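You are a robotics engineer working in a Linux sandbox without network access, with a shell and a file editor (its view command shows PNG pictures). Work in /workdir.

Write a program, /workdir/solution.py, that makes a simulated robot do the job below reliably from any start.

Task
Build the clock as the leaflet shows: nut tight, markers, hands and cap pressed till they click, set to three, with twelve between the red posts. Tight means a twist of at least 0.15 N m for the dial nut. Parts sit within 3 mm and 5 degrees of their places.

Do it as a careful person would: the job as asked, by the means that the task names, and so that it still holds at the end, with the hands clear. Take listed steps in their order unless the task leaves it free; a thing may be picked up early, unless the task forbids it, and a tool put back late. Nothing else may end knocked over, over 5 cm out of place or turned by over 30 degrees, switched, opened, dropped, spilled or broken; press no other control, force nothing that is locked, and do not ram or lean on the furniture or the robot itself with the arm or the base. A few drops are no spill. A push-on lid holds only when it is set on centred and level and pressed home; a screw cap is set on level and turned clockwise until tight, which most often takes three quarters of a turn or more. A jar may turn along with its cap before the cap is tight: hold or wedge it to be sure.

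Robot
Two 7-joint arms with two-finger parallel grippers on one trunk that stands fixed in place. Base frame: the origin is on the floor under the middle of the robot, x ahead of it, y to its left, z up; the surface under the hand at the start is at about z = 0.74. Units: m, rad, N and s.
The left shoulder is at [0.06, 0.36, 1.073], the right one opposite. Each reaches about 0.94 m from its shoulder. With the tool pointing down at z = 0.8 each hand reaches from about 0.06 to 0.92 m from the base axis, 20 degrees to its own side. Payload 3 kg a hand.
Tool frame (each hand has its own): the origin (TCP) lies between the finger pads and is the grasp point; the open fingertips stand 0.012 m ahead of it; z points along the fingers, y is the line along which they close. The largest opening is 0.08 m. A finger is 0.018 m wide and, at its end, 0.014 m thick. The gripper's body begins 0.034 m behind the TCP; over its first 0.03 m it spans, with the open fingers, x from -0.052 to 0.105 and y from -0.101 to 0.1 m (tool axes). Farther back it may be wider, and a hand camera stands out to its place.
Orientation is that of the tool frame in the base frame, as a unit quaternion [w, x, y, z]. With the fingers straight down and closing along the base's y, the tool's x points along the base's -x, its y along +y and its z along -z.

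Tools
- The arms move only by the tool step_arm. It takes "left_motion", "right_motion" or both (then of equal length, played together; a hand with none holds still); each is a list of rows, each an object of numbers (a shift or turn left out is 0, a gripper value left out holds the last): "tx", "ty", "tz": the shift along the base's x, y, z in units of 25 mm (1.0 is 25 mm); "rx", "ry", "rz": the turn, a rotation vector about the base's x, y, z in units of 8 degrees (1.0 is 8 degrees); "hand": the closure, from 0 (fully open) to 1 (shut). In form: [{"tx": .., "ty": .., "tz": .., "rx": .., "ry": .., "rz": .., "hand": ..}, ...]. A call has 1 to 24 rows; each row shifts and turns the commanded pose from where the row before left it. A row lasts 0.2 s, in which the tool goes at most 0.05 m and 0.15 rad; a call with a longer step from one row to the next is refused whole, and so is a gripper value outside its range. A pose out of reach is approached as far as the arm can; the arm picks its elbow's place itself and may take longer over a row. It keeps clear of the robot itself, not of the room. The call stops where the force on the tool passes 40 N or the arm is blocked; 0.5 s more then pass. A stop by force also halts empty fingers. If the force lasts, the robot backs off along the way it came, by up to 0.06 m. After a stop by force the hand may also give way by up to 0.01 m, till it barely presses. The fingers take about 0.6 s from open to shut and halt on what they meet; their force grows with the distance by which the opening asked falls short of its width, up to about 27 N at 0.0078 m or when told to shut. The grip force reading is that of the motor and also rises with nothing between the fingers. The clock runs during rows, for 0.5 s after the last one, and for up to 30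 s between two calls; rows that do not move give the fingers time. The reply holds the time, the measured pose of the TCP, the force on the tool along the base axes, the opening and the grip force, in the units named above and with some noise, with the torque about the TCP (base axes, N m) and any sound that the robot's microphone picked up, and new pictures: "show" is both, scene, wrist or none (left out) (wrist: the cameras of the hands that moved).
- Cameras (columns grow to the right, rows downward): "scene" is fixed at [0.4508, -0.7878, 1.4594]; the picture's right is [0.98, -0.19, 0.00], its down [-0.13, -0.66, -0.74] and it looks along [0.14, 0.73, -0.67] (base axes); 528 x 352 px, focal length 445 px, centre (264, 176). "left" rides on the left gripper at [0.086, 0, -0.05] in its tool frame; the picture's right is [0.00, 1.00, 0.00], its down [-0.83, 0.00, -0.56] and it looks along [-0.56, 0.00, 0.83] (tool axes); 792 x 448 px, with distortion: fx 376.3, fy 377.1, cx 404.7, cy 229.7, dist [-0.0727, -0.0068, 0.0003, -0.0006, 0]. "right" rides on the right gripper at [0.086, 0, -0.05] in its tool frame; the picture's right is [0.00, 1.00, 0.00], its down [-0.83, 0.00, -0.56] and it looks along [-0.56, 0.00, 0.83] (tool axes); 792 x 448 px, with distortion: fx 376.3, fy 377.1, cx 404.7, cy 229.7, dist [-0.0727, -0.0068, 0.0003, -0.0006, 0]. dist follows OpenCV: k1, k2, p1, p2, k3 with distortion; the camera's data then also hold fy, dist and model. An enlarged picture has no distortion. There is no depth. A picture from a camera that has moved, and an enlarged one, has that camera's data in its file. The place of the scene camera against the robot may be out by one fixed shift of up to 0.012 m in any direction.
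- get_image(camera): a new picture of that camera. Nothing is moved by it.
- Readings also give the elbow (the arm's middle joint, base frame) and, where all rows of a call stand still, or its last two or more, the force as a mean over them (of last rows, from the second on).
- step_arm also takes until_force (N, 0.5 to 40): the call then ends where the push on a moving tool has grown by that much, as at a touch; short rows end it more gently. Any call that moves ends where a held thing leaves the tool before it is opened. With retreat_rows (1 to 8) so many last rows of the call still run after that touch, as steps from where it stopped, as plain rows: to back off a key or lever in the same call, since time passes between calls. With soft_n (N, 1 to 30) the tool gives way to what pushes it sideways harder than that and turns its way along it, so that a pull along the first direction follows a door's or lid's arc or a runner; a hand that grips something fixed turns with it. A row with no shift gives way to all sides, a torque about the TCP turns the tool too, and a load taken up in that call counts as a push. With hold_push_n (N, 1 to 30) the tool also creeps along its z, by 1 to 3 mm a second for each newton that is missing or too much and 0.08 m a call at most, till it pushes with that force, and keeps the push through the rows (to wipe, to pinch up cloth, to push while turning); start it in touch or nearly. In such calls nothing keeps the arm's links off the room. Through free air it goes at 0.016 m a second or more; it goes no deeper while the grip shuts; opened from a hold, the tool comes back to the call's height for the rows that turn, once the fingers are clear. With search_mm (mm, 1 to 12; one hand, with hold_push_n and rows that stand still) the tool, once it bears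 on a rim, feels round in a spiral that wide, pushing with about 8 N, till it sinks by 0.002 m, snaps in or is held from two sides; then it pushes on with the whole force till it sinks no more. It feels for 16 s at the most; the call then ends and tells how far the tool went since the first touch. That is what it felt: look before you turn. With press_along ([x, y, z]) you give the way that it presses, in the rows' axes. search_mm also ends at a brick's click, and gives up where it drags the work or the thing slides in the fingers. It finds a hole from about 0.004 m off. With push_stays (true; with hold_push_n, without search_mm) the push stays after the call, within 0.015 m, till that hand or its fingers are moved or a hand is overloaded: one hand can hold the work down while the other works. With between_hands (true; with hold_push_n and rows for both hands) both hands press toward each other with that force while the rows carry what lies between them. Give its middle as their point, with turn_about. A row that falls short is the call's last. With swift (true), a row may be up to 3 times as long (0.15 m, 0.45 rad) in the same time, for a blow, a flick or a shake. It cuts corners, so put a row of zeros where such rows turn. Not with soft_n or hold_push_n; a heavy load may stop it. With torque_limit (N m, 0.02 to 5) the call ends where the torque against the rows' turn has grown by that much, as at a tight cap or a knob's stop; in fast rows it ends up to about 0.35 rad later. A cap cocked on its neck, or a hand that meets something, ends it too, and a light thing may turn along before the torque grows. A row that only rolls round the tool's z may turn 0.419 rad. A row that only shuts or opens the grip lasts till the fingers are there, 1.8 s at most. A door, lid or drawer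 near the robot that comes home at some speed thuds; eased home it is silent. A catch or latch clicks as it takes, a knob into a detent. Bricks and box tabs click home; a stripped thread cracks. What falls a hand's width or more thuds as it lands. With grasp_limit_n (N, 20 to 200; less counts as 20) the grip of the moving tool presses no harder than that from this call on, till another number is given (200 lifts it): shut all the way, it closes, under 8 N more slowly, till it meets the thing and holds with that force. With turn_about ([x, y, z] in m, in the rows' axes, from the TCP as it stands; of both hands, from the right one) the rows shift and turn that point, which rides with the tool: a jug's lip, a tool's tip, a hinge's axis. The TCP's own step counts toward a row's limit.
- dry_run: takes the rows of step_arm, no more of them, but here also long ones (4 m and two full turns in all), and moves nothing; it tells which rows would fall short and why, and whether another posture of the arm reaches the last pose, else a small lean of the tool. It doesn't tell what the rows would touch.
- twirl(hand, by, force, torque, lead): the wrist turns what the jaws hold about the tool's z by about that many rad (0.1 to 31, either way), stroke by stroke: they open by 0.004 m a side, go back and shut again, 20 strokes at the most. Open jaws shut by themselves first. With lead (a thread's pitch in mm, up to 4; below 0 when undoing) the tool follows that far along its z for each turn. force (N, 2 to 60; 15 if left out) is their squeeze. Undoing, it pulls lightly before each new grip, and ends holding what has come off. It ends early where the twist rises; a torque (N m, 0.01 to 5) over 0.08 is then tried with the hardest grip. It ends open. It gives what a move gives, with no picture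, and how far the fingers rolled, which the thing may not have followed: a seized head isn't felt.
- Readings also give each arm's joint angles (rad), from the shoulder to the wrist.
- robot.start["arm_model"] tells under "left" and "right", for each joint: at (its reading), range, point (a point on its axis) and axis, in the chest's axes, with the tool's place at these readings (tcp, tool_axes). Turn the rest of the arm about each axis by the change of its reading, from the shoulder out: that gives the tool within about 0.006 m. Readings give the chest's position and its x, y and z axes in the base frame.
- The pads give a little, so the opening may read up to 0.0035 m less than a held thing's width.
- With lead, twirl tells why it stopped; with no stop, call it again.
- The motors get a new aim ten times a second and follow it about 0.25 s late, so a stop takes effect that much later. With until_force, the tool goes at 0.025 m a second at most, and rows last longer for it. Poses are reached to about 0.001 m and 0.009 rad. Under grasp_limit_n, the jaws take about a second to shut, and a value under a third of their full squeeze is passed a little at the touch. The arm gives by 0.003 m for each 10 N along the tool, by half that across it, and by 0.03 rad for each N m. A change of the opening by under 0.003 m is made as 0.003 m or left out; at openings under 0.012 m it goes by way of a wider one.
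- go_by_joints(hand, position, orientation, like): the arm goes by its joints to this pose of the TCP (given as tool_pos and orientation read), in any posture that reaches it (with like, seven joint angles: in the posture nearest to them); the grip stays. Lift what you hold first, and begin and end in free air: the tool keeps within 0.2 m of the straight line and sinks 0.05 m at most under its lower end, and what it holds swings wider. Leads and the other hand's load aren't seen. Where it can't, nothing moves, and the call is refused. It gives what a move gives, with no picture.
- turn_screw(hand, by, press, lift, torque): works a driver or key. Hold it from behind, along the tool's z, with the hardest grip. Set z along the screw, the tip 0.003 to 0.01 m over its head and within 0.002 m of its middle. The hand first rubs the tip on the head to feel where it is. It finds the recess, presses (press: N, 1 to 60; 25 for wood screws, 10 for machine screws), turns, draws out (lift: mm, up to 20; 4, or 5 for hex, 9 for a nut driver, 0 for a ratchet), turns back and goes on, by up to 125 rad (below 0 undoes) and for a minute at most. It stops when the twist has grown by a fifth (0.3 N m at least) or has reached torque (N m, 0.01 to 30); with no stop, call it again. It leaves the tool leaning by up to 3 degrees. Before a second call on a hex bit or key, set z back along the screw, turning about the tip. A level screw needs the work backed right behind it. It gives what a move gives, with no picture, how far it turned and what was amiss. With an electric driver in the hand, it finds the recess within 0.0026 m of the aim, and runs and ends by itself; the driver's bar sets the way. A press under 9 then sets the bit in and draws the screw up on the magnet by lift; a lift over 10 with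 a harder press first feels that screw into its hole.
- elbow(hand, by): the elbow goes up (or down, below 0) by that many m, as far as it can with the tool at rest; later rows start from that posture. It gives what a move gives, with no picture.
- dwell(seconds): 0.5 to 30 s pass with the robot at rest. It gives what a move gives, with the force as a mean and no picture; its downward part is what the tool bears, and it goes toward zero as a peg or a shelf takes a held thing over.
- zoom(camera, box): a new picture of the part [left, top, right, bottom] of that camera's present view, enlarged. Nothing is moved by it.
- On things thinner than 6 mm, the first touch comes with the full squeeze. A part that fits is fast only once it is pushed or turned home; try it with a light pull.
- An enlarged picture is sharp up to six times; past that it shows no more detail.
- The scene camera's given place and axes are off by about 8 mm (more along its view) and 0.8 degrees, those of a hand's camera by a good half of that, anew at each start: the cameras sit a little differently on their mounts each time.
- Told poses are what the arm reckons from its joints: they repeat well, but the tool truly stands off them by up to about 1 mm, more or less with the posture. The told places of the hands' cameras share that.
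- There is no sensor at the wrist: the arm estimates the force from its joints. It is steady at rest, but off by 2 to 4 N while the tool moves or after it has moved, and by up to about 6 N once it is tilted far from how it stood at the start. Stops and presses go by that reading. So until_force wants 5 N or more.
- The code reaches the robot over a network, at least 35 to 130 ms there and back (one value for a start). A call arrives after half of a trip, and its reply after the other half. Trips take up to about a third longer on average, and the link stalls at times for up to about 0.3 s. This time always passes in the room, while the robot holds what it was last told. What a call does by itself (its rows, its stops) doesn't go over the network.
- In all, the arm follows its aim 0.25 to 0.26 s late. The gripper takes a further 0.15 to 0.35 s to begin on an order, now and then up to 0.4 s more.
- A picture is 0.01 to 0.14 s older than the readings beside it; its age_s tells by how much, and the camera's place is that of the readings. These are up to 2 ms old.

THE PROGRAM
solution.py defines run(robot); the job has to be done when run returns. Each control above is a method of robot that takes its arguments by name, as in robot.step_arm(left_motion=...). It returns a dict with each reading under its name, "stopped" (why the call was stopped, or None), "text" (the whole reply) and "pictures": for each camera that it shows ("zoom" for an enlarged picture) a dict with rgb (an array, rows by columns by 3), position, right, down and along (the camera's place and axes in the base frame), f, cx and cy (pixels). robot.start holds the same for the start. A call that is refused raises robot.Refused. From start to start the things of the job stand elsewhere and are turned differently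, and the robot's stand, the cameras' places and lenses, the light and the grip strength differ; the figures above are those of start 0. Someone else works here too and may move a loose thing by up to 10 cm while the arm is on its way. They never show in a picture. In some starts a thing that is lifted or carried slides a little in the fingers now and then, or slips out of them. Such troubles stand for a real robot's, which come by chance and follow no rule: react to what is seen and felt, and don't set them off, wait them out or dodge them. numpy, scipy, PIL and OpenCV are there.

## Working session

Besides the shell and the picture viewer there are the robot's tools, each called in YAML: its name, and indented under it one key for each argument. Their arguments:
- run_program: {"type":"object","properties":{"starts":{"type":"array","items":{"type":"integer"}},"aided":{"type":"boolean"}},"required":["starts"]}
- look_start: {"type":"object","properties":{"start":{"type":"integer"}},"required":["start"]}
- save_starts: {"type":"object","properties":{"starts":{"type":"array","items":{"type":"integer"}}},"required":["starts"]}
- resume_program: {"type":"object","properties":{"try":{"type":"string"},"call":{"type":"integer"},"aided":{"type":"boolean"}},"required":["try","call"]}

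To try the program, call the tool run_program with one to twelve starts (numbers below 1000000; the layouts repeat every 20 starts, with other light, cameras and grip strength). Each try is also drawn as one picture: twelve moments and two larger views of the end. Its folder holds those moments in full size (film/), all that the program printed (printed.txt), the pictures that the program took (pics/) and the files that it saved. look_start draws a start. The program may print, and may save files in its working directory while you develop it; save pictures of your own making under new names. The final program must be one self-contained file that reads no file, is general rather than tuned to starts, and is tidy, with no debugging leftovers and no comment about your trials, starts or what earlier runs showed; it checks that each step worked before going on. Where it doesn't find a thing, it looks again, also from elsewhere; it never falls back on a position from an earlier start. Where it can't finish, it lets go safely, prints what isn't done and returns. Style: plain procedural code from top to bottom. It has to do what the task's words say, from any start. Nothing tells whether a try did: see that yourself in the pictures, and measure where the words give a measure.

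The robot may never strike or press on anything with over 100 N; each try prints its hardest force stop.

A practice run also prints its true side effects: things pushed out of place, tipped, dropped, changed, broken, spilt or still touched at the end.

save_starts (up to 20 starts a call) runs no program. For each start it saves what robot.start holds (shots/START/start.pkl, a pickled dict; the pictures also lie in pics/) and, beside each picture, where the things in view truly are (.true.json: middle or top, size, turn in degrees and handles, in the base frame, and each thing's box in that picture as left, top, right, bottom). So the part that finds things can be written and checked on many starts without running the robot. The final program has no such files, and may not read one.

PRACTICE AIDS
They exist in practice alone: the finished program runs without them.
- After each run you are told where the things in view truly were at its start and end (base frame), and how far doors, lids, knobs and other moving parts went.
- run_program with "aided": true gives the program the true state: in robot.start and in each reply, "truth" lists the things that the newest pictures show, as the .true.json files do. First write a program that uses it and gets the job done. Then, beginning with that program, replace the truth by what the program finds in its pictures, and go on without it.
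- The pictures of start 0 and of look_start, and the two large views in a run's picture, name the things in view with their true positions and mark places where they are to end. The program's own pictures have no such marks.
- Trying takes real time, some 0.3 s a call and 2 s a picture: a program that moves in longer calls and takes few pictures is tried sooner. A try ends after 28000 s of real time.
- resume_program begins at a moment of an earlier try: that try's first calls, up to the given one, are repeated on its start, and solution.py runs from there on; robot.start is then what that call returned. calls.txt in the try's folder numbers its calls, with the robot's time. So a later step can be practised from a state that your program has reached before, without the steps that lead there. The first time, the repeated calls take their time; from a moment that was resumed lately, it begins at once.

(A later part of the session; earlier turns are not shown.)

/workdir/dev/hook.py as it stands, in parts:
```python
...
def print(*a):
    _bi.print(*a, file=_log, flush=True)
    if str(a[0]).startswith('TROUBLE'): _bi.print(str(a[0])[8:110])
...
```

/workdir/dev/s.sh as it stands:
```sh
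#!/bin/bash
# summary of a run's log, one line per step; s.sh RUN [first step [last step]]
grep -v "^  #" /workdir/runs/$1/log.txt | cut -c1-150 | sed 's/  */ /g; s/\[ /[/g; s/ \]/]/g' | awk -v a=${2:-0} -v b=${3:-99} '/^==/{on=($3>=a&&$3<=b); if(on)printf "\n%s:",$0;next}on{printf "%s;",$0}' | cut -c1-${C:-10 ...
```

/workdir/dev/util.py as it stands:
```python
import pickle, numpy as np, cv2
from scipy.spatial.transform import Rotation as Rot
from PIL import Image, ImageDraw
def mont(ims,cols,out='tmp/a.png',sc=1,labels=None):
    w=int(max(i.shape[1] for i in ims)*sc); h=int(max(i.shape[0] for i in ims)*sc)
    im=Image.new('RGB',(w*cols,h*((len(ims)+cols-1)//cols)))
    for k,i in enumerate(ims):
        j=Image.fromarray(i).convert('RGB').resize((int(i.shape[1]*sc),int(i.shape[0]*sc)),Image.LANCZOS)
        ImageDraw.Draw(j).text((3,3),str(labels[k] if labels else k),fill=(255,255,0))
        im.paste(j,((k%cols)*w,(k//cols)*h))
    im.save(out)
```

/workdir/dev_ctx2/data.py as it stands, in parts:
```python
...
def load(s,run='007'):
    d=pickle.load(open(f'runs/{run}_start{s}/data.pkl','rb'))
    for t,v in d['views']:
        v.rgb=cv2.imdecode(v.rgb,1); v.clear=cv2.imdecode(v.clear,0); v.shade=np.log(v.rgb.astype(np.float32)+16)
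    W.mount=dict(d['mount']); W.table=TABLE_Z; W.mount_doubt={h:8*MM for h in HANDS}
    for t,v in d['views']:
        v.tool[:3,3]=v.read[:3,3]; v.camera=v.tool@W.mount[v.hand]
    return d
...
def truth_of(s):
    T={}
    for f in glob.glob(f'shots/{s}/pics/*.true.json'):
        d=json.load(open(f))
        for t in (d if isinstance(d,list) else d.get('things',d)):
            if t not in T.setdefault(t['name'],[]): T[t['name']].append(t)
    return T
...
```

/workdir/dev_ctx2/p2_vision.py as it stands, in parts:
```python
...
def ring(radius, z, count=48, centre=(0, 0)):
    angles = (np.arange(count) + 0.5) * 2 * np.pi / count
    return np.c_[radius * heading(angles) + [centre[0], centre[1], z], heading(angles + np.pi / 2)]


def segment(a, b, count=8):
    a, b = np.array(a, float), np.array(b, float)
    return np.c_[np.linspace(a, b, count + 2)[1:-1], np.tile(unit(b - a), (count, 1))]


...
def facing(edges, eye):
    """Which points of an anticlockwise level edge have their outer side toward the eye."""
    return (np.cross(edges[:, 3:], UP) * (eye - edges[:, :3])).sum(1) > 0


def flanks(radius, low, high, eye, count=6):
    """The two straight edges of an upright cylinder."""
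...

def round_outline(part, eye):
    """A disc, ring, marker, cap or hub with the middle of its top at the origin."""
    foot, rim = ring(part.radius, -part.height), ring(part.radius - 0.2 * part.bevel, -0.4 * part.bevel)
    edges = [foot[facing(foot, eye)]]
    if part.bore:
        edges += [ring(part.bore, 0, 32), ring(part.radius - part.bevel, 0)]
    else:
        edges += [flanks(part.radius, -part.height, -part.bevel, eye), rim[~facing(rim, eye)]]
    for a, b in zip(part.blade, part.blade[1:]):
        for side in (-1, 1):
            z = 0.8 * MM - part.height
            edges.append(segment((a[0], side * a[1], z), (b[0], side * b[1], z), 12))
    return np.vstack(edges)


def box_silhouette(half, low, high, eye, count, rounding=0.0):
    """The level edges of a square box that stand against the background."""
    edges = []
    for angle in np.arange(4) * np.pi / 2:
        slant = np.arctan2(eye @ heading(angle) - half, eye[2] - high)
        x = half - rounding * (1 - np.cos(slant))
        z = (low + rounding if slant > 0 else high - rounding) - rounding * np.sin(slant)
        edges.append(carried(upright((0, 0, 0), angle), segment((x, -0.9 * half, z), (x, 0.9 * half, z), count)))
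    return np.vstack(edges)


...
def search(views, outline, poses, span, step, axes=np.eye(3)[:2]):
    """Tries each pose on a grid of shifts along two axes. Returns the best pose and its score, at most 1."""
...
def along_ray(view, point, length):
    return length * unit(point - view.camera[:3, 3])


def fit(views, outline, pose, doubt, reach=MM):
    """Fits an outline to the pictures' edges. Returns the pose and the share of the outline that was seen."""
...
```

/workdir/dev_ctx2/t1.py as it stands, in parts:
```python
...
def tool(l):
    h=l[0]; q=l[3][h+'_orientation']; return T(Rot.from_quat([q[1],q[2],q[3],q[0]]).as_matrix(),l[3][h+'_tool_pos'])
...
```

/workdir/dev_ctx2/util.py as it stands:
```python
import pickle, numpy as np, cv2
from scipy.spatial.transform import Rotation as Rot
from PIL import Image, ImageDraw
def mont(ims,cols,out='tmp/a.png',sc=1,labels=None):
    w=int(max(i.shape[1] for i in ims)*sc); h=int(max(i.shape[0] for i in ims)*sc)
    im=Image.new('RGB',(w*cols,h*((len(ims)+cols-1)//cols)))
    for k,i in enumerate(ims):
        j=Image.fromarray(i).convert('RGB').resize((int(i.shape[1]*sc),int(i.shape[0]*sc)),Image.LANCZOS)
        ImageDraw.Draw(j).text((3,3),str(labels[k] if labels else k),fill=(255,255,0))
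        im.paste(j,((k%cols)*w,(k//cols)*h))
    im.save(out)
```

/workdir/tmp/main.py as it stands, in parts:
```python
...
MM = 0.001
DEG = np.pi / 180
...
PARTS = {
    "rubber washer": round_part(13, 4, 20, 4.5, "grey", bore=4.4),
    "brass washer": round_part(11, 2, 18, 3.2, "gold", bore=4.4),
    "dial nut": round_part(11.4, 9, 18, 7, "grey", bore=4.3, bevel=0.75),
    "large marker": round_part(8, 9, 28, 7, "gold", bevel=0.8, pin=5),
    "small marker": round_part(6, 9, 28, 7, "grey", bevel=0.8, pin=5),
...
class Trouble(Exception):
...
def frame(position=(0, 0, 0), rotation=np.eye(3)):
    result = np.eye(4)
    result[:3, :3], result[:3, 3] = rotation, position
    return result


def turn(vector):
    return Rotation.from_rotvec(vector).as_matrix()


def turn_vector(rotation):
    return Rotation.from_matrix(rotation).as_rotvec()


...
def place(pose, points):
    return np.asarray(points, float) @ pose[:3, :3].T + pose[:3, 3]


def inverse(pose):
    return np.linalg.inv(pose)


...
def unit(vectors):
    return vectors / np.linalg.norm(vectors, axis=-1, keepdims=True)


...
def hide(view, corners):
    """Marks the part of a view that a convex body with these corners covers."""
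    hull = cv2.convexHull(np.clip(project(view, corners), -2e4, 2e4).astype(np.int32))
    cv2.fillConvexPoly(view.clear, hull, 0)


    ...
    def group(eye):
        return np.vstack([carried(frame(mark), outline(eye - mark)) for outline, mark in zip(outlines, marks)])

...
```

```bash
cd /workdir; C=1300 dev/s.sh 024_start6 2 22 | grep -E "TROUBLE|searched|step (2|3|4|5|6|19|20|21) "; C=900 dev/s.sh 024_start9 2 3
```

```text
== step 2 movement call 61 real 37 elbow y 0.38: cradle [517.14 -105.33 739.78] -100.4 0.9; movement [363.15 -292.45 748.76] [0.36 -0.17 -7.44] 0.87; held movement [0.43 0.19 -0.8] [1.49 -0.93 0.33] 0.73; cradle again [-0.17 -0.87 0.] 0.91; held movement [0.08 -0.02 -0.04] [-0.46 0.17 -0.68] 0.65; movement down [-0.33 -0.21 -1.07]; movement [517.04 -105.09 773.29] [0.54 0.14 -100.17] 0.85;
== step 3 rubber washer call 103 real 65 elbow y 0.36: part rubber washer [510.29 213.95 759.87] 0.99 [True, True]; grip [-0.26 0. 7.63] 0 103; held [-0.65 0.27 7.63] was [-0.26 0. 7.63] [0. -0. -0.] 0.85; held [-0.61 0.36 7.62] was [-0.46 0.27 7.63] [-0. -0. -0.] 0.77; shaft [516.97 -103.71 773.3] [-0.07 1.38 0.01] 0.86; down [-0.03 -1.1 0.98]; sits rubber washer [-0.56 -1.25 -0.03] 0.0 0.83 True;
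== step 4 panel call 134 real 90 elbow y 0.36: shaft [516.7 -104.42 773.3] [-0.27 -0.71 -0.] 0.7; panel [522.74 -375.08 795.07] [0.24 -0.03 -7.43] 0.99; spare [(np.float64(0.103), 38), (np.float64(0.342), 112)]; carried [523.16 -375.18 795.06] [0.42 -0.1 -0.] [0.12 -0.15 -7.84] 0.77; squeeze [15.2 15.9] 7; carried [524.28 -374.67 795.39] [1.53 0.41 0.32] [-0.25 -0.2 -7.97] 0.57; carried [524.06 -373.73 853.12] [-0.22 0.94 -1.18] [-0.69 -0.13 -7.96] 0.57; carried [516.57 -105.74 854.18] [0.26 -0.76 -0.12] [0.5 0.05 -10.24] 0.57; carried [516.03 -104.7 842.27] [-0.34 0.2 -0.02] [-0.02 0.07 -10.42] 0.57; carried [516.13 -104.76 818.23] [-0.35 -0.04 0.13] [0.15 0.07 -10.29] 0.57; carried [516.05 -104.27 812.68] [-0.45 0.42 -0.42] [-0.12 -0.21 -10.39] 0.57; carried [516.77 -104.46 807.06] [0.23 0.18 0.76] [0.23 -0.26 -10.32] 0.57; carried [516.96 -105.17 801.06] [0.39 -0.56 -0.24] [0.12 -0.14 -10.48] 0.57; panel [516.84 -105.8 800.22] [0.13 0.12 -99.96] 0.98;
== step 5 brass washer call 210 real 155 elbow y 0.41: part brass washer [510.46 159.89 758.07] 0.89 [True, True]; grip [-0.18 0. 8.73] 0 50; held [-0.25 0.26 8.72] was [-0.18 0. 8.73] [-0. 0. 0.] 0.82; held [-0.22 0.21 8.71] was [-0.22 0.26 8.72] [-0. -0. 0.] 0.75; shaft [516.78 -104.27 773.32] [0.08 0.14 0.02] 0.8; down [0.05 -0.83 2.07]; sits brass washer [0.02 -0.56 1.01] 0.0 0.7 True;
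== step 6 dial nut call 246 real 190 elbow y 0.36: part dial nut [510.35 105.1 758.27] 0.91 [True, True]; grip [-0.38 0. 4.54] -75 15; held [-0.08 0.36 4.52] was [-0.38 0. 4.54] [-0. 0. 0.] 0.73; held [-0.08 0.36 4.51] was [-0.23 0.36 4.52] [-0. -0. -0.] 0.85; shaft [516.97 -104.83 773.32] [0.19 -0.55 0.] 0.84; down [0.25 -0.43 7.17]; twist -14.9 None; twist -1.5 stopped in row 2 (left hand): the torque grew by the amount asked; the commanded pose is now the measured one; sits dial nut [-0.17 0.13 1.18] 0.0 0.59 True;
== step 9 large marker 3 call 345 real 381 elbow y 0.31:TROUBLE large marker 3: the large marker was not found; cradle [516.75 -105.03 739.78] -100.7 0.6; sits large marker [-0. -0.38 4.16] 0.0 0.05 False; sits large marker [-1.05 -0.71 5.29] 0.0 0.05 False; sits large marker [0.05 -0.11 4.25] 0.0 0.08 False; part large marker [355.2 214.09 767.79] 0.99 [True, True]; grip [0.69 0. 5.21] 0 88; dial [-0.15 0.13 0.62] 0.99; held [0.39 0.32 5.22] was [0.69 0. 5.21] [-0. 0. 0.] 0.67; hole 6 [-0.41 -0.15 0.08] 1.0; down [0.93 0.27 0.64]; pushed 1;
== step 11 small marker 1 call 494 real 495 elbow y 0.33: part small marker [399.07 213.96 767.77] 0.96 [True, True]; grip [0.73 0. 5.13] 0 87; dial [0.04 -0.22 -0.25] 0.94; held [3.51 -0.46 5.13] was [0.73 0. 5.13] [0. 0. -0.] 0.23; hole 2 [0.15 -0.09 0.01] 0.71; down [-1.07 -0.12 6.9]; searched [-3.77 0.78 6.5]; down [-3.77 0.58 6.5]; searched [-2.07 -0.82 6.1]; down [-2.17 -0.82 6.1]; searched [-5.47 0.68 6.1]; down [-5.37 0.58 5.9]; searched [-7.77 0.18 5.4];TROUBLE small marker 1: the small marker does not go on; cradle [512.39 -103.58 739.85] -101.3 0.64; dial [-0.11 -0.08 0.42] 0.92; held [6.29 1.73 5.13] was [3.51 -0.46 5.13] [0. 0. 0.] 0.27; hole 2 [-0.28 0.05 0.03] 0.75; down [0.62 -0.51 9.08]; searched [3.52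 -0.81 6.28]; down [3.22 -1.21 6.38]; searched [0.02 -2.51 5.88]; down [-0.18 -2.11 5.88]; searched [-6.88 2.59 1.08]; pushed 1;
== step 18 small marker 8 call 734 real 768 elbow y 0.33: part small marker [399.33 122.03 767.37] 1.0 [True, True]; grip [0.04 0. 4.83] 0 9;TROUBLE small marker 8: the small marker slipped out of the fingers; cradle [510.96 -102.99 739.71] -101.3 0.62; sits small marker [0.02 -1.23 3.95] 0.0 0.05 True; sits small marker [-0. -0.04 4.53] 0.0 0.05 True; sits small marker [-0.3 0.36 4.6] 0.0 0.07 False; part small marker [405.67 88.26 773.19] 1.0 [True, True]; grip [0.26 0. 4.71] -30 8; dial [-0.82 0. 0.62] 1.0; held [-0.49 0.23 4.69] was [0.26 0. 4.71] [0. -0. -0.] 0.7; hole 8 [-0.05 0.3 0.03] 0.79; down [0.86 -0.08 0.27]; pushed 1;
== step 19 hour hand call 811 real 827 elbow y 0.33: not there hour hand [554.7 140.44 757.86] 0.45; part hour hand [352.08 -404.57 757.66] 0.88 [True, True]; grip [-0.14 0. 5.63] -14 122;TROUBLE hour hand: it found no way there; nothing moved;TROUBLE hour hand: it found no way there; nothing moved; cradle [511.3 -103.28 739.58] -100.8 0.59; held [-0.84 -0.22 5.65] was [-0.14 0. 5.63] [0. -0. 0.25] 0.66; held [-0.85 -0.22 5.66] was [-0.49 -0.22 5.65] [-0. -0. -0.19] 0.67; shaft [511.29 -103.41 774.03] [-0.01 -0.13 -0.05] 0.88; down [-0.1 0.26 0.81]; pushed 0; sits hour hand [-0. -0.68 0.84] 169.5 0.82 True; top press [0.21 0.11 -0.13]; sits hour hand [0.04 -0.59 -0.57] 0.5 0.81 True;
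== step 20 minute hand call 899 real 902 elbow y 0.38: part minute hand [553.57 141.68 758.28] 0.86 [True, True]; grip [0.4 0. 6.42] 31 38; held [0.11 0.32 6.43] was [0.4 0. 6.42] [0. -0. 0.08] 0.72; held [0.09 0.33 6.44] was [0.25 0.32 6.43] [-0. -0. -0.] 0.67; shaft [511.18 -102.95 774.03] [-0.11 0.46 0.01] 0.88; down [0.5 0.07 1.23]; pushed 1; sits minute hand [-0.02 0.36 -0.52] -0.3 0.71 True;
== step 21 cap call 940 real 930 elbow y 0.38: part cap [510.23 60.3 758.1] 0.88 [True, True]; grip [-0.1 0. 5.1] -90 -5; held [-0.75 0.3 5.1] was [-0.1 0. 5.1] [-0. -0. -0.] 0.5; held [-0.72 0.29 5.1] was [-0.42 0.3 5.1] [-0. -0. 0.] 0.6; shaft [511.2 -102.77 773.97] [0.03 0.19 -0.07] 0.44;TROUBLE cap: the shaft is not where it was; cradle [510.89 -102.92 739.78] -101.3 0.63; held [-0.72 0.3 5.1] was [-0.57 0.29 5.1] [0. -0. -0.] 0.47; held [-0.71 0.29 5.1] was [-0.65 0.3 5.1] [0. 0. 0.] 0.5; shaft [510.8 -102.4 774.18] [-0.09 0.52 -0.1] 0.69; down [0.78 -0.4 0.72]; pushed 1;

== step 2 movement call 60 real 37 elbow y 0.38: cradle [652.19 -117.67 740.1] -171.9 0.99; movement [525.25 -343.86 748.99] [0.31 -0.37 -4.85] 0.84; held movement [0.39 -0.51 1.65] [-0.24 -0.73 -0.56] 0.66; cradle again [-0.12 -0.78 0.] 0.81; held movement [0.61 1.65 -1.64] [1.29 0.07 -0.21] 0.75; movement down [0.33 0.12 2.48]; movement [652.62 -118.93 773.92] [-0.12 -0.03 -171.62] 0.84;
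== step 3 rubber washer call 100 real 63 elbow y 0.36: part rubber washer [671.25 208.42 760.33] 0.94 [True, True]; grip [-0.44 0. 7.17] 0 112; held [0.11 0.06 7.19] was [-0.44 0. 7.17] [0. -0. 0.] 0.64; held [-0.19 -0.59 7.2] was [-0.17 0.06 7.19] [0. 0. 0.] 0.66; shaft [653.29 -118.58 773.88] [0.68 0.35 -0.04] 0.81; down [0.18 -0.84 1.31]; sits rubber washer [0.49 -0.24 -0.28] 0.0 0.9 True;
```

```bash
cd /workdir; awk '/== step 11/{on=1} /== step 12/{on=0} on' runs/024_start6/log.txt | head -32 | cut -c1-260; awk '/== step 18/{on=1} /== step 19/{on=0} on' runs/024_start6/log.txt | head -16 | cut -c1-300; cat dev/m.py
```

```text
== step 11 small marker 1 call 494 real 495 elbow y 0.33
  #495 t714 step_arm 1{'hand': 0.7250000000000001}  l [445.3 -90.7 833.2] F[-1.  0.  2.] w21.0 
  #496 t714 step_arm 2  l [444.9 -90.4 879.9] F[1. 1. 0.] w21.0 
  #497 t717 step_arm 8  l [398.8 212.7 880.6] F[-0.  2.  1.] w21.0 
  #500 t719 step_arm 2  l [400.5 213.1 800.1] F[-1.  0.  2.] w21.0 
   part small marker [399.07 213.96 767.77] 0.96 [True, True]
  #503 t721 step_arm 1  l [399.6 213.8 783.9] F[1. 2. 1.] w21.0 
  #504 t722 step_arm 6 {'until_force': 6.0} l [399.8 213.8 772.9] F[1. 1. 2.] w21.0 
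  #505 t724 step_arm 1{'hand': 1.0}  l [399.8 213.8 772.9] F[1. 1. 2.] w10.5 
   grip [0.73 0.   5.13] 0 87
  #506 t725 step_arm 3  l [398.9 213.4 783.1] F[1. 2. 1.] w10.5 
  #507 t726 step_arm 3  l [399.2 213.9 879.2] F[0. 1. 1.] w10.5 
  #508 t729 step_arm 11  l [ 572.2 -152.8  881.3] F[0. 3. 4.] w10.3 heard: thud
  #509 t730 step_arm 1  l [ 572.2 -152.6  875.1] F[-0.  0.  0.] w10.5 
   dial [ 0.04 -0.22 -0.25] 0.94
  #512 t732 step_arm 2  l [ 572.2 -152.6  828.6] F[0. 0. 2.] w10.5 
   held [ 3.51 -0.46  5.13] was [0.73 0.   5.13] [ 0.  0. -0.] 0.23
   hole 2 [ 0.15 -0.09  0.01] 0.71
  #515 t734 step_arm 2  l [ 574.3 -152.7  821.5] F[-4.  1.  2.] w10.5 
  #516 t735 step_arm 7 {'until_force': 6.0} l [ 574.4 -152.5  821.2] F[-2.  2.  2.] w10.5 stopped in row 4 (left hand): the force on the tool changed by as much as was asked; the commanded pose now lies on the row's line, as far along as the tool got
   down [-1.07 -0.12  6.9 ]
  #517 t741 step_arm 8 {'hold_push_n': 8, 'search_mm': 3} l [ 571.7 -151.6  820.8] F[1. 1. 3.] w10.5 the left tool went since the first touch: [-0.0032, 0.0013, 0.0] stopped in row 8 (left hand): it sank and bears again, or is held from two sides; the commande
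   searched [-3.77  0.78  6.5 ]
  #518 t742 step_arm 6 {'until_force': 6.0} l [ 571.7 -151.8  820.8] F[0. 0. 4.] w10.5 stopped in row 3 (left hand): the force on the tool changed by as much as was asked; the commanded pose now lies on the row's line, as far along as the tool got
   down [-3.77  0.58  6.5 ]
  #519 t748 step_arm 8 {'hold_push_n': 8, 'search_mm': 3} l [ 573.4 -153.2  820.4] F[-1.  2.  4.] w10.5 the left tool went since the first touch: [0.0018, -0.0013, 0.0] stopped in row 8 (left hand): it sank and bears again, or is held from two sides; the comma
   searched [-2.07 -0.82  6.1 ]
  #520 t750 step_arm 6 {'until_force': 6.0} l [ 573.3 -153.2  820.4] F[0. 2. 3.] w10.5 stopped in row 4 (left hand): the force on the tool changed by as much as was asked; the commanded pose now lies on the row's line, as far along as the tool got
   down [-2.17 -0.82  6.1 ]
  #521 t756 step_arm 8 {'hold_push_n': 8, 'search_mm': 3} l [ 570.  -151.7  820.4] F[1. 2. 4.] w10.5 the left tool went since the first touch: [-0.0034, 0.0017, 0.0001] stopped in row 8 (left hand): it sank and bears again, or is held from two sides; the comma
   searched [-5.47  0.68  6.1 ]
  #522 t757 step_arm 6 {'until_force': 6.0} l [ 570.1 -151.8  820.2] F[1. 2. 2.] w10.5 stopped in row 4 (left hand): the force on the tool changed by as much as was asked; the commanded pose now lies on the row's line, as far along as the tool got
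== step 18 small marker 8 call 734 real 768 elbow y 0.33
  #735 t1031 step_arm 1{'hand': 0.7250000000000001}  l [487.  -33.6 834. ] F[1. 3. 1.] w20.5 
  #736 t1032 step_arm 2  l [487.1 -33.6 879.8] F[2. 2. 2.] w20.5 
  #737 t1034 step_arm 5  l [398.8 121.9 879.5] F[1. 1. 1.] w20.5 
  #740 t1036 step_arm 2  l [399.8 122.3 800.6] F[2. 1. 1.] w20.5 
   part small marker [399.33 122.03 767.37] 1.0 [True, True]
  #743 t1038 step_arm 1  l [399.6 121.4 783.8] F[ 1. -1.  2.] w20.5 
  #744 t1039 step_arm 6 {'until_force': 6.0} l [399.4 121.7 772.1] F[1. 2. 2.] w20.5 
  #745 t1040 step_arm 1{'hand': 1.0}  l [399.4 121.7 772.2] F[1. 2. 2.] w10.5 
   grip [0.04 0.   4.83] 0 9
  #746 t1042 step_arm 3  l [399.5 121.8 782.3] F[ 1. -0.  1.] w10.5 
  #747 t1043 step_arm 3  l [399.3 122.3 879.3] F[ 1.  2. -0.] w10.5 
  #748 t1044 step_arm 5  l [426.   36.6 878.8] F[1. 1. 0.] w0.0 stopped in row 3 (left hand): the held thing left the tool; the commanded pose is now the measured one
TROUBLE small marker 8: the small marker slipped out of the fingers
  #750 t1047 step_arm 5  l [ 486.8 -107.1  960.4] F[ 0.  2. -1.] w0.0 
   cradle [ 510.96 -102.99  739.71] -101.3 0.62
import sys,cv2,numpy as np,glob
# m.py RUN cols width n1 n2 ... (a-b ranges)
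run=sys.argv[1]; cols=int(sys.argv[2]); w=int(sys.argv[3]); fs=[]
allf=sorted(glob.glob(f'/workdir/runs/{run}/v*.jpg'))
for a in sys.argv[4:]:
    lo,hi=(a.split('-')+[a])[:2]
    fs+=[f for f in allf if int(lo)<=int(f[-8:-4])<=int(hi)]
h=int(w*.5657); ims=[cv2.resize(cv2.imread(f),(w,h),interpolation=cv2.INTER_AREA) for f in fs]
while len(ims)%cols: ims.append(0*ims[0])
cv2.imwrite('/workdir/tmp/a.png',np.vstack([np.hstack(ims[i:i+cols]) for i in range(0,len(ims),cols)]))
```

```bash
cd /workdir; ls runs/024_start6/v05[0-6]*.jpg runs/024_start6/v07[4-9]*.jpg | xargs -n1 basename | tr '\n' ' '; python3 dev/m.py 024_start6 2 700 505-545
```

```text
v0502.jpg v0511.jpg v0514.jpg v0528.jpg v0532.jpg v0535.jpg v0553.jpg v0557.jpg v0560.jpg v0569.jpg v0742.jpg v0752.jpg v0756.jpg v0761.jpg v0766.jpg v0774.jpg v0780.jpg v0786.jpg v0790.jpg v0793.jpg 
```

View /workdir/tmp/a.png

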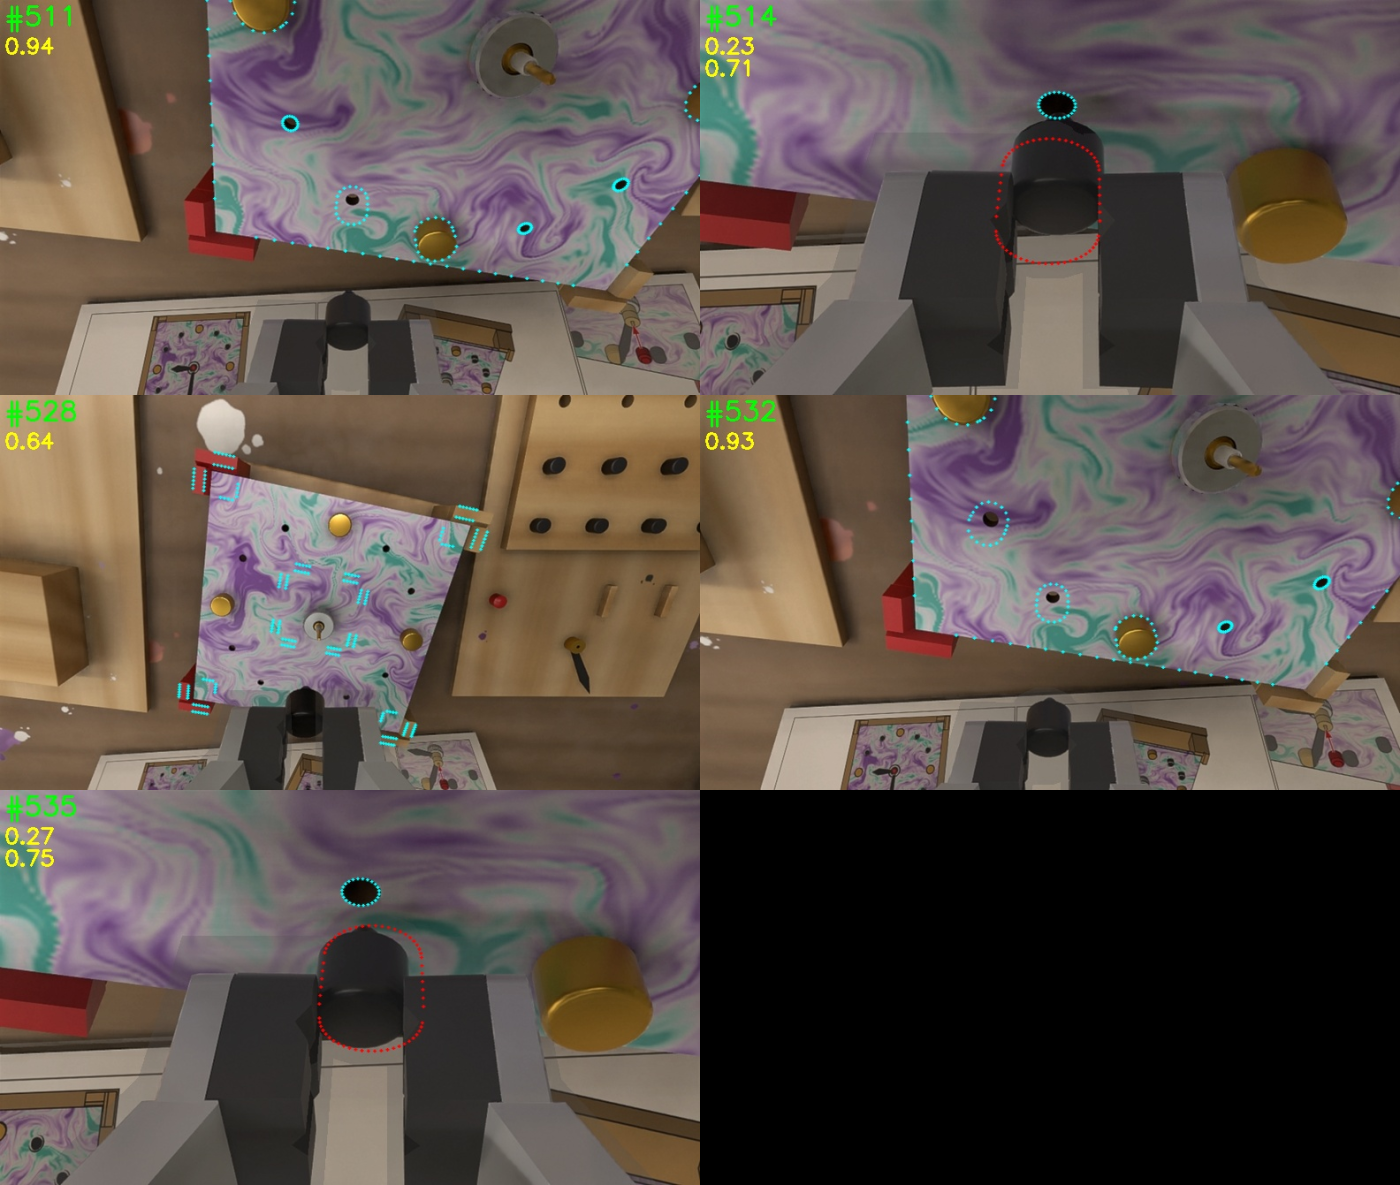

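```bash
cd /workdir; cat dev/data.py | head -50; python3 - <<'E'
import cv2,pickle,numpy as np
ims=[]
for n in (514,535,560):
    v=pickle.load(open(f'runs/024_start6/v{n:04d}.pkl','rb'))
    im=cv2.imdecode(v.rgb,1)[...,::-1]; print(im.shape,v.f)
    im=(255*(im/255.)**.6).astype('u1')
    ims.append(im[60:400,250:560])
cv2.imwrite('tmp/a.png',cv2.resize(np.hstack(ims),None,fx=1.5,fy=1.5))
E
```

```text
import sys,glob,pickle; sys.path.insert(0,'dev')
from util import mont
def load_main():
    src=''.join(open(f).read() for f in sorted(glob.glob('dev/p[0-9]*.py')))
    open('tmp/main.py','w').write(src)
    return src
load_main(); sys.path.insert(0,'tmp')
from main import *
def load(s,run='007'):
    d=pickle.load(open(f'runs/{run}_start{s}/data.pkl','rb'))
    for t,v in d['views']:
        v.rgb=cv2.imdecode(v.rgb,1); v.clear=cv2.imdecode(v.clear,0); v.shade=np.log(v.rgb.astype(np.float32)+16)
    W.mount=dict(d['mount']); W.table=TABLE_Z; W.mount_doubt={h:8*MM for h in HANDS}
    for t,v in d['views']:
        v.tool[:3,3]=v.read[:3,3]; v.camera=v.tool@W.mount[v.hand]
    return d
STARTS=[1,3,4,10,14,18]
def rgb_of(v): return np.clip(np.exp(v.shade)-16,0,255).astype('u1')
def draw(v,items,im=None,r=1):
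    im=rgb_of(v).copy() if im is None else im
    for outline,pose in items:
        pts,px,n=traced(v,outline,pose)
        for p in px:
            if np.abs(p).max()<5000: cv2.circle(im,(int(round(p[0]*16)),int(round(p[1]*16))),r*16,(0,255,255),-1,cv2.LINE_AA,4)
    return im
def ring_outline(r): return lambda eye: ring(r,0,24)
np.set_printoptions(suppress=True,linewidth=170)
import json
def truth_of(s):
    T={}
    for f in glob.glob(f'shots/{s}/pics/*.true.json'):
        d=json.load(open(f))
        for t in (d if isinstance(d,list) else d.get('things',d)):
            if t not in T.setdefault(t['name'],[]): T[t['name']].append(t)
    return T
def tune(make,p0,items,reach=(2*MM,MM,.6*MM,.5*MM)):
    """make(p)->outline ; items: (views,pose,doubt). p in mm"""
    p=np.array(p0,float); xs=[np.zeros(len(d)) for _,_,d in items]
    def pose_of(pose,d,x):
        sh,sp=(x@d).reshape(2,3); return frame(pose[:3,3]+sh,turn(sp)@pose[:3,:3])
    for r in reach:
        obs=[]
        for k,(vs,pose,d) in enumerate(items):
            P=pose_of(pose,d,xs[k])
            for v in vs:
                eye=place(inverse(P),v.camera[:3,3]); pts,px,n=traced(v,make(p*MM),P); sc=pixels_per_metre(v,P[:3,3])
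                f,sure,seen=nearby_edges(v,px,n,max(2,r*sc)); obs.append((k,v,eye,px+f[:,None]*n,n,np.sqrt(sure*seen)/sc/MM))
        cuts=np.cumsum([len(p)]+[len(x) for x in xs])[:-1]
        def res(y):
            q,*X=np.split(y,cuts); o=make(q*MM); out=[0.01*(q-p0),0.1*np.concatenate(X)]
(447, 792, 3) 834.1
(447, 792, 3) 823.4
(447, 792, 3) 1325.6
```

View /workdir/tmp/a.png

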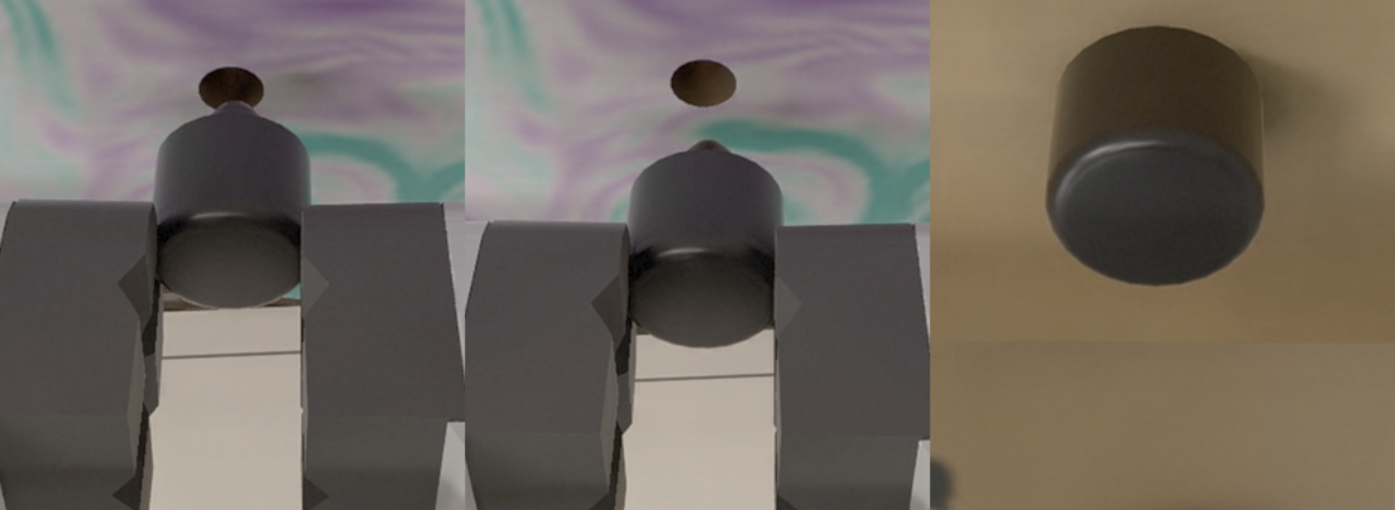

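```bash
cd /workdir; python3 - <<'E'
import cv2,pickle,numpy as np,glob
ims=[]
for f in ['024_start6/v0786','024_start6/v0780',sorted(glob.glob('runs/022_start14/v*.pkl'))[-1][5:-4]]:
    print(f)
    v=pickle.load(open(f'runs/{f}.pkl','rb'))
    im=cv2.imdecode(v.rgb,1)[...,::-1]; print(im.shape,v.f)
    im=(255*(im/255.)**.7).astype('u1')
    ims.append(cv2.resize(im,(660,372)))
ims.append(cv2.resize(cv2.imread('runs/024_start6/v0774.jpg'),(660,372)))
cv2.imwrite('tmp/a.png',np.vstack([np.hstack(ims[:2]),np.hstack(ims[2:])]))
E
```

```text
024_start6/v0786
(940, 1663, 3) 752.6
024_start6/v0780
(940, 1663, 3) 752.6
022_start14/v0437
(447, 792, 3) 906.1
```

View /workdir/tmp/a.png

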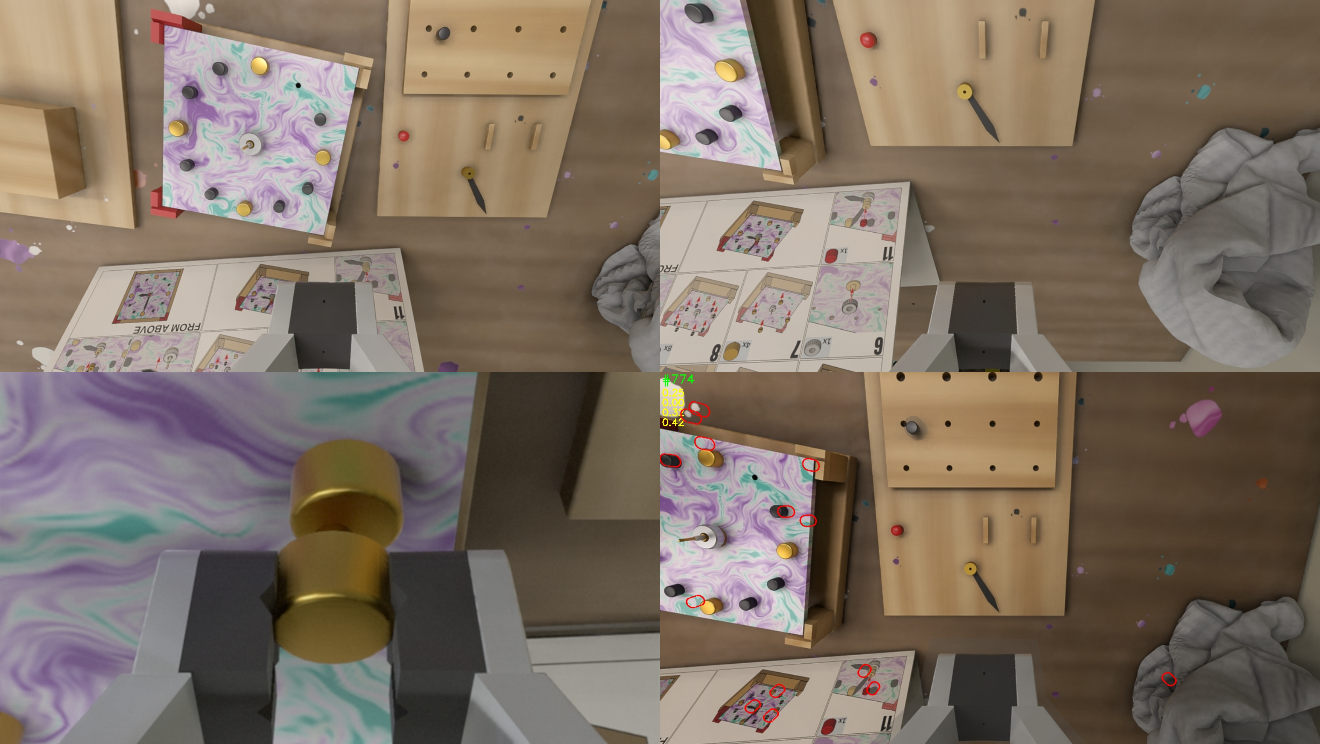

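```bash
cd /workdir; python3 - <<'E'
import re
p='dev/p2_vision.py'; s=open(p).read()
old=s[s.index('def round_outline'):s.index('def box_silhouette')]
new='''def round_outline(part, eye):
    """A disc, ring, marker, cap or hub with the middle of its top at the origin, seen from any side."""
    above, below = eye[2] > 0, eye[2] < -part.height
    foot, rim = ring(part.radius, -part.height), ring(part.radius - 0.2 * part.bevel, -0.4 * part.bevel)
    edges = [foot[facing(foot, eye) != below]]
    if part.bore and above:
        edges += [ring(part.bore, 0, 32), ring(part.radius - part.bevel, 0)]
    else:
        edges += [flanks(part.radius, -part.height, -part.bevel, eye), rim[facing(rim, eye) != above]]
    if part.bore and below:
        edges += [ring(part.bore, -part.height, 32)]
    for a, b in zip(part.blade, part.blade[1:]):
        for side in (-1, 1):
            z = 0.8 * MM - part.height
            edges.append(segment((a[0], side * a[1], z), (b[0], side * b[1], z), 12))
    return np.vstack(edges)


'''
s=s.replace(old,new); open(p,'w').write(s)
E
cat > dev/th.py <<'E'
exec(open('dev/data.py').read())
import main,re
def views_of(run):
    steps=[(int(m.group(2)),m.group(1)) for m in re.finditer(r'== step \d+ (.*?) call (\d+)',open(f'runs/{run}/log.txt').read())]
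    for f in sorted(glob.glob(f'runs/{run}/v*.pkl')):
        n=int(f[-8:-4]); name=re.sub(r' \d+$','',[s for c,s in steps if c<n][-1]); yield n,name,f
def loadv(f):
    v=pickle.load(open(f,'rb')); v.rgb=cv2.imdecode(v.rgb,1); v.clear=cv2.imdecode(v.clear,0); v.shade=np.log(v.rgb.astype(np.float32)+16); return v
def remask(v,width):
    v.clear[:]=1; half,margin=width/2,1.5*MM
    for side in (-1, 1):
        for sections in (((0.012, 0, 0.014), (-0.006, 0, 0.014)), ((-0.006, 0.005, 0.014), (-0.03, 0.013, 0.03))):
            hide(v, place(v.tool, [(x * (0.0095 + margin), side * (half + y), z + margin) for x in (-1, 1) for z, inner, outer in sections for y in (inner - margin, outer + margin)]))
def held_views(run):
    for n,name,f in views_of(run):
        if name not in PARTS: continue
        v=pickle.load(open(f,'rb'))
        for k,(p,seen) in v.marks.items():
            q=inverse(v.tool)@p
            if k[0]=='round_outline' and np.linalg.norm(q[:3,3])<14*MM:
                v=loadv(f); remask(v,2*PARTS[name].radius-1.5*MM); yield n,name,v,q
E
cat > dev/t9.py <<'E'
exec(open('dev/th.py').read())
def tipped(pose,part,axis,angle):
    m=place(pose,[0,0,-part.height/2]); return frame(m)@frame(rotation=turn(angle*axis))@frame(-m)@pose
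for run in ['024_start0','024_start6']:
  for n,name,v,q in held_views(run):
    part=PARTS[name]; o=partial(round_outline,part); ax=v.tool[:3,:3]
    if n in (514,535): q[:2,3]=.7*MM,0
    p0=v.tool@q
    p,sc=search([v],o,[tipped(p0,part,ax[:,1],a*DEG) for a in range(-24,25,4)],6*MM,.3*MM,[ax[:,2],np.zeros(3)])
    d=np.array([np.r_[ax[:,1]*.4*MM,0,0,0],np.r_[ax[:,2]*2*MM,0,0,0],np.r_[along_ray(v,p[:3,3],2*MM),0,0,0],np.r_[0,0,0,ax[:,1]*6*DEG],np.r_[0,0,0,ax[:,2]*3*DEG*bool(len(part.blade))]])
    p,seen=fit([v],o,p,d,.7*MM)
    c=inverse(v.tool)@p; ray=unit(ax.T@(p[:3,3]-v.camera[:3,3])); sh=place(c,[0,0,-part.height/2])-place(q,[0,0,-part.height/2])
    print(n,name[:8],'perp %.1f ray %.1f'%(1e3*(sh[2]*-ray[0]+sh[0]*ray[2]),1e3*sh@ray),'tilt %.0f'%(turn_vector(c[:3,:3]@q[:3,:3].T)[1]/DEG),'%.2f %.2f'%(sc,seen),end=' | ')
  print()
E
python3 dev/t9.py
```

```text
117 rubber w perp -0.1 ray 0.2 tilt -1 0.72 0.76 | 120 rubber w perp -0.1 ray 0.4 tilt -1 0.62 0.75 | 247 brass wa perp -0.0 ray -0.6 tilt -0 0.83 0.84 | 250 brass wa perp -0.0 ray -0.8 tilt 0 0.82 0.82 | 321 dial nut perp 0.0 ray -0.0 tilt 0 0.78 0.81 | 324 dial nut perp 0.0 ray -0.3 tilt 0 0.57 0.83 | 377 large ma perp 0.0 ray 0.3 tilt -1 0.65 0.70 | 403 large ma perp 0.0 ray 0.4 tilt -1 0.63 0.67 | 430 large ma perp -0.0 ray 0.8 tilt 0 0.67 0.77 | 456 large ma perp -0.1 ray 0.5 tilt 1 0.65 0.77 | 485 small ma perp 0.1 ray -0.0 tilt -1 0.44 0.50 | 497 small ma perp 0.0 ray -0.0 tilt -1 0.43 0.53 | 529 small ma perp 0.0 ray -0.7 tilt -1 0.37 0.53 | 541 small ma perp 0.0 ray -0.3 tilt -2 0.40 0.53 | 575 small ma perp 0.0 ray 0.5 tilt -1 0.39 0.53 | 601 small ma perp -0.0 ray -0.6 tilt 0 0.41 0.47 | 628 small ma perp -0.0 ray -0.1 tilt 1 0.51 0.63 | 654 small ma perp 0.0 ray -0.2 tilt -1 0.47 0.63 | 686 small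 ma perp 0.0 ray 0.5 tilt -2 0.55 0.67 | 713 small ma perp 0.0 ray 0.1 tilt -0 0.48 0.63 | 737 hour han perp 0.0 ray -0.5 tilt 1 0.75 0.86 | 740 hour han perp 0.0 ray 0.8 tilt -0 0.75 0.87 | 770 minute h perp 0.0 ray -2.1 tilt 1 0.76 0.85 | 773 minute h perp 0.1 ray -3.4 tilt 1 0.79 0.95 | 801 cap perp -0.2 ray -0.1 tilt -7 0.59 0.60 | 804 cap perp -0.2 ray -0.8 tilt -5 0.51 0.60 | 
123 rubber w perp 0.0 ray 0.4 tilt -1 0.77 0.76 | 126 rubber w perp 0.0 ray 0.2 tilt -1 0.73 0.74 | 236 brass wa perp -0.0 ray -0.8 tilt 0 0.90 0.83 | 239 brass wa perp -0.0 ray -1.3 tilt 1 0.76 0.76 | 264 dial nut perp -0.0 ray -0.1 tilt -0 0.78 0.76 | 267 dial nut perp -0.0 ray -0.4 tilt 0 0.62 0.86 | 307 large ma perp 0.0 ray 0.1 tilt -1 0.55 0.64 | 339 large ma perp 0.0 ray 0.3 tilt -1 0.63 0.80 | 459 large ma perp 0.1 ray 0.9 tilt -1 0.63 0.73 | 488 large ma perp -0.0 ray 0.6 tilt -0 0.68 0.67 | 514 small ma perp 4.5 ray 3.3 tilt 1 0.52 0.67 | 535 small ma perp 3.6 ray 4.4 tilt -17 0.49 0.53 | 572 small ma perp 0.1 ray -0.5 tilt -2 0.48 0.60 | 598 small ma perp -0.0 ray -0.5 tilt 1 0.44 0.60 | 624 small ma perp -0.0 ray -0.2 tilt 1 0.46 0.60 | 652 small ma perp -0.0 ray -0.2 tilt 1 0.45 0.60 | 684 small ma perp -0.0 ray -0.1 tilt 1 0.50 0.63 | 728 small ma perp -0.0 ray -0.2 tilt -1 0.50 0.63 | 805 small ma perp -0.0 ray -0.5 tilt 1 0.49 0.60 | 878 hour han perp 0.0 ray -1.0 tilt 1 0.74 0.80 | 881 hour han perp 0.0 ray -0.6 tilt 1 0.72 0.81 | 927 minute h perp 0.1 ray -2.7 tilt 1 0.84 0.96 | 930 minute h perp 0.1 ray -2.7 tilt 1 0.80 0.94 | 959 cap perp -0.1 ray -0.2 tilt -4 0.56 0.53 | 962 cap perp -0.1 ray -0.2 tilt -4 0.56 0.53 | 972 cap perp -0.1 ray -0.2 tilt -4 0.56 0.53 | 975 cap perp -0.2 ray -0.7 tilt -3 0.56 0.53 | 
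```

```bash
cd /workdir; cp -r dev dev_ctx4; python3 - <<'E'
exec(open('dev/data.py').read())
for s in (0,6,9,14):
    T=truth_of(s)
    print(s,[(k,np.round(np.array(v[0].get('centre',v[0].get('top',0)))*1000).tolist(),np.round(np.array(v[0].get('size',0))*1000).tolist()) for k,v in T.items() if not any(w in k for w in ('marker','washer','nut','movement'))])
d=pickle.load(open('shots/0/start.pkl','rb'))
print([(np.round(j['range'],2).tolist()) for j in d['arm_model']['left']['joints']] if 'joints' in d['arm_model']['left'] else d['arm_model']['left'].keys())
E
python3 - <<'E'
import cv2,numpy as np
ims=[cv2.imread(f'/workdir/shots/{s}/pics/000_scene.png') for s in (1,2,5,7,8,11,13,16,19)]
ims=[cv2.resize(i,(480,320)) for i in ims]
cv2.imwrite('/workdir/tmp/a.png',np.vstack([np.hstack(ims[i:i+3]) for i in (0,3,6)]))
E
```

```text
0 [('clock cradle', [660.0, -115.0, 772.0], [206.0, 206.0, 63.0]), ('poured panel', [685.0, -371.0, 792.0], [180.0, 180.0, 6.0])]
6 [('clock cradle', [517.0, -105.0, 772.0], [206.0, 206.0, 63.0]), ('poured panel', [523.0, -375.0, 792.0], [180.0, 180.0, 6.0])]
9 [('clock cradle', [652.0, -119.0, 772.0], [206.0, 206.0, 63.0]), ('poured panel', [689.0, -420.0, 792.0], [180.0, 180.0, 6.0])]
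14 [('clock cradle', [593.0, -47.0, 772.0], [206.0, 206.0, 63.0]), ('poured panel', [584.0, -327.0, 792.0], [180.0, 180.0, 6.0])]
dict_keys(['at', 'range', 'point', 'axis', 'slides', 'tcp', 'tool_axes'])
```

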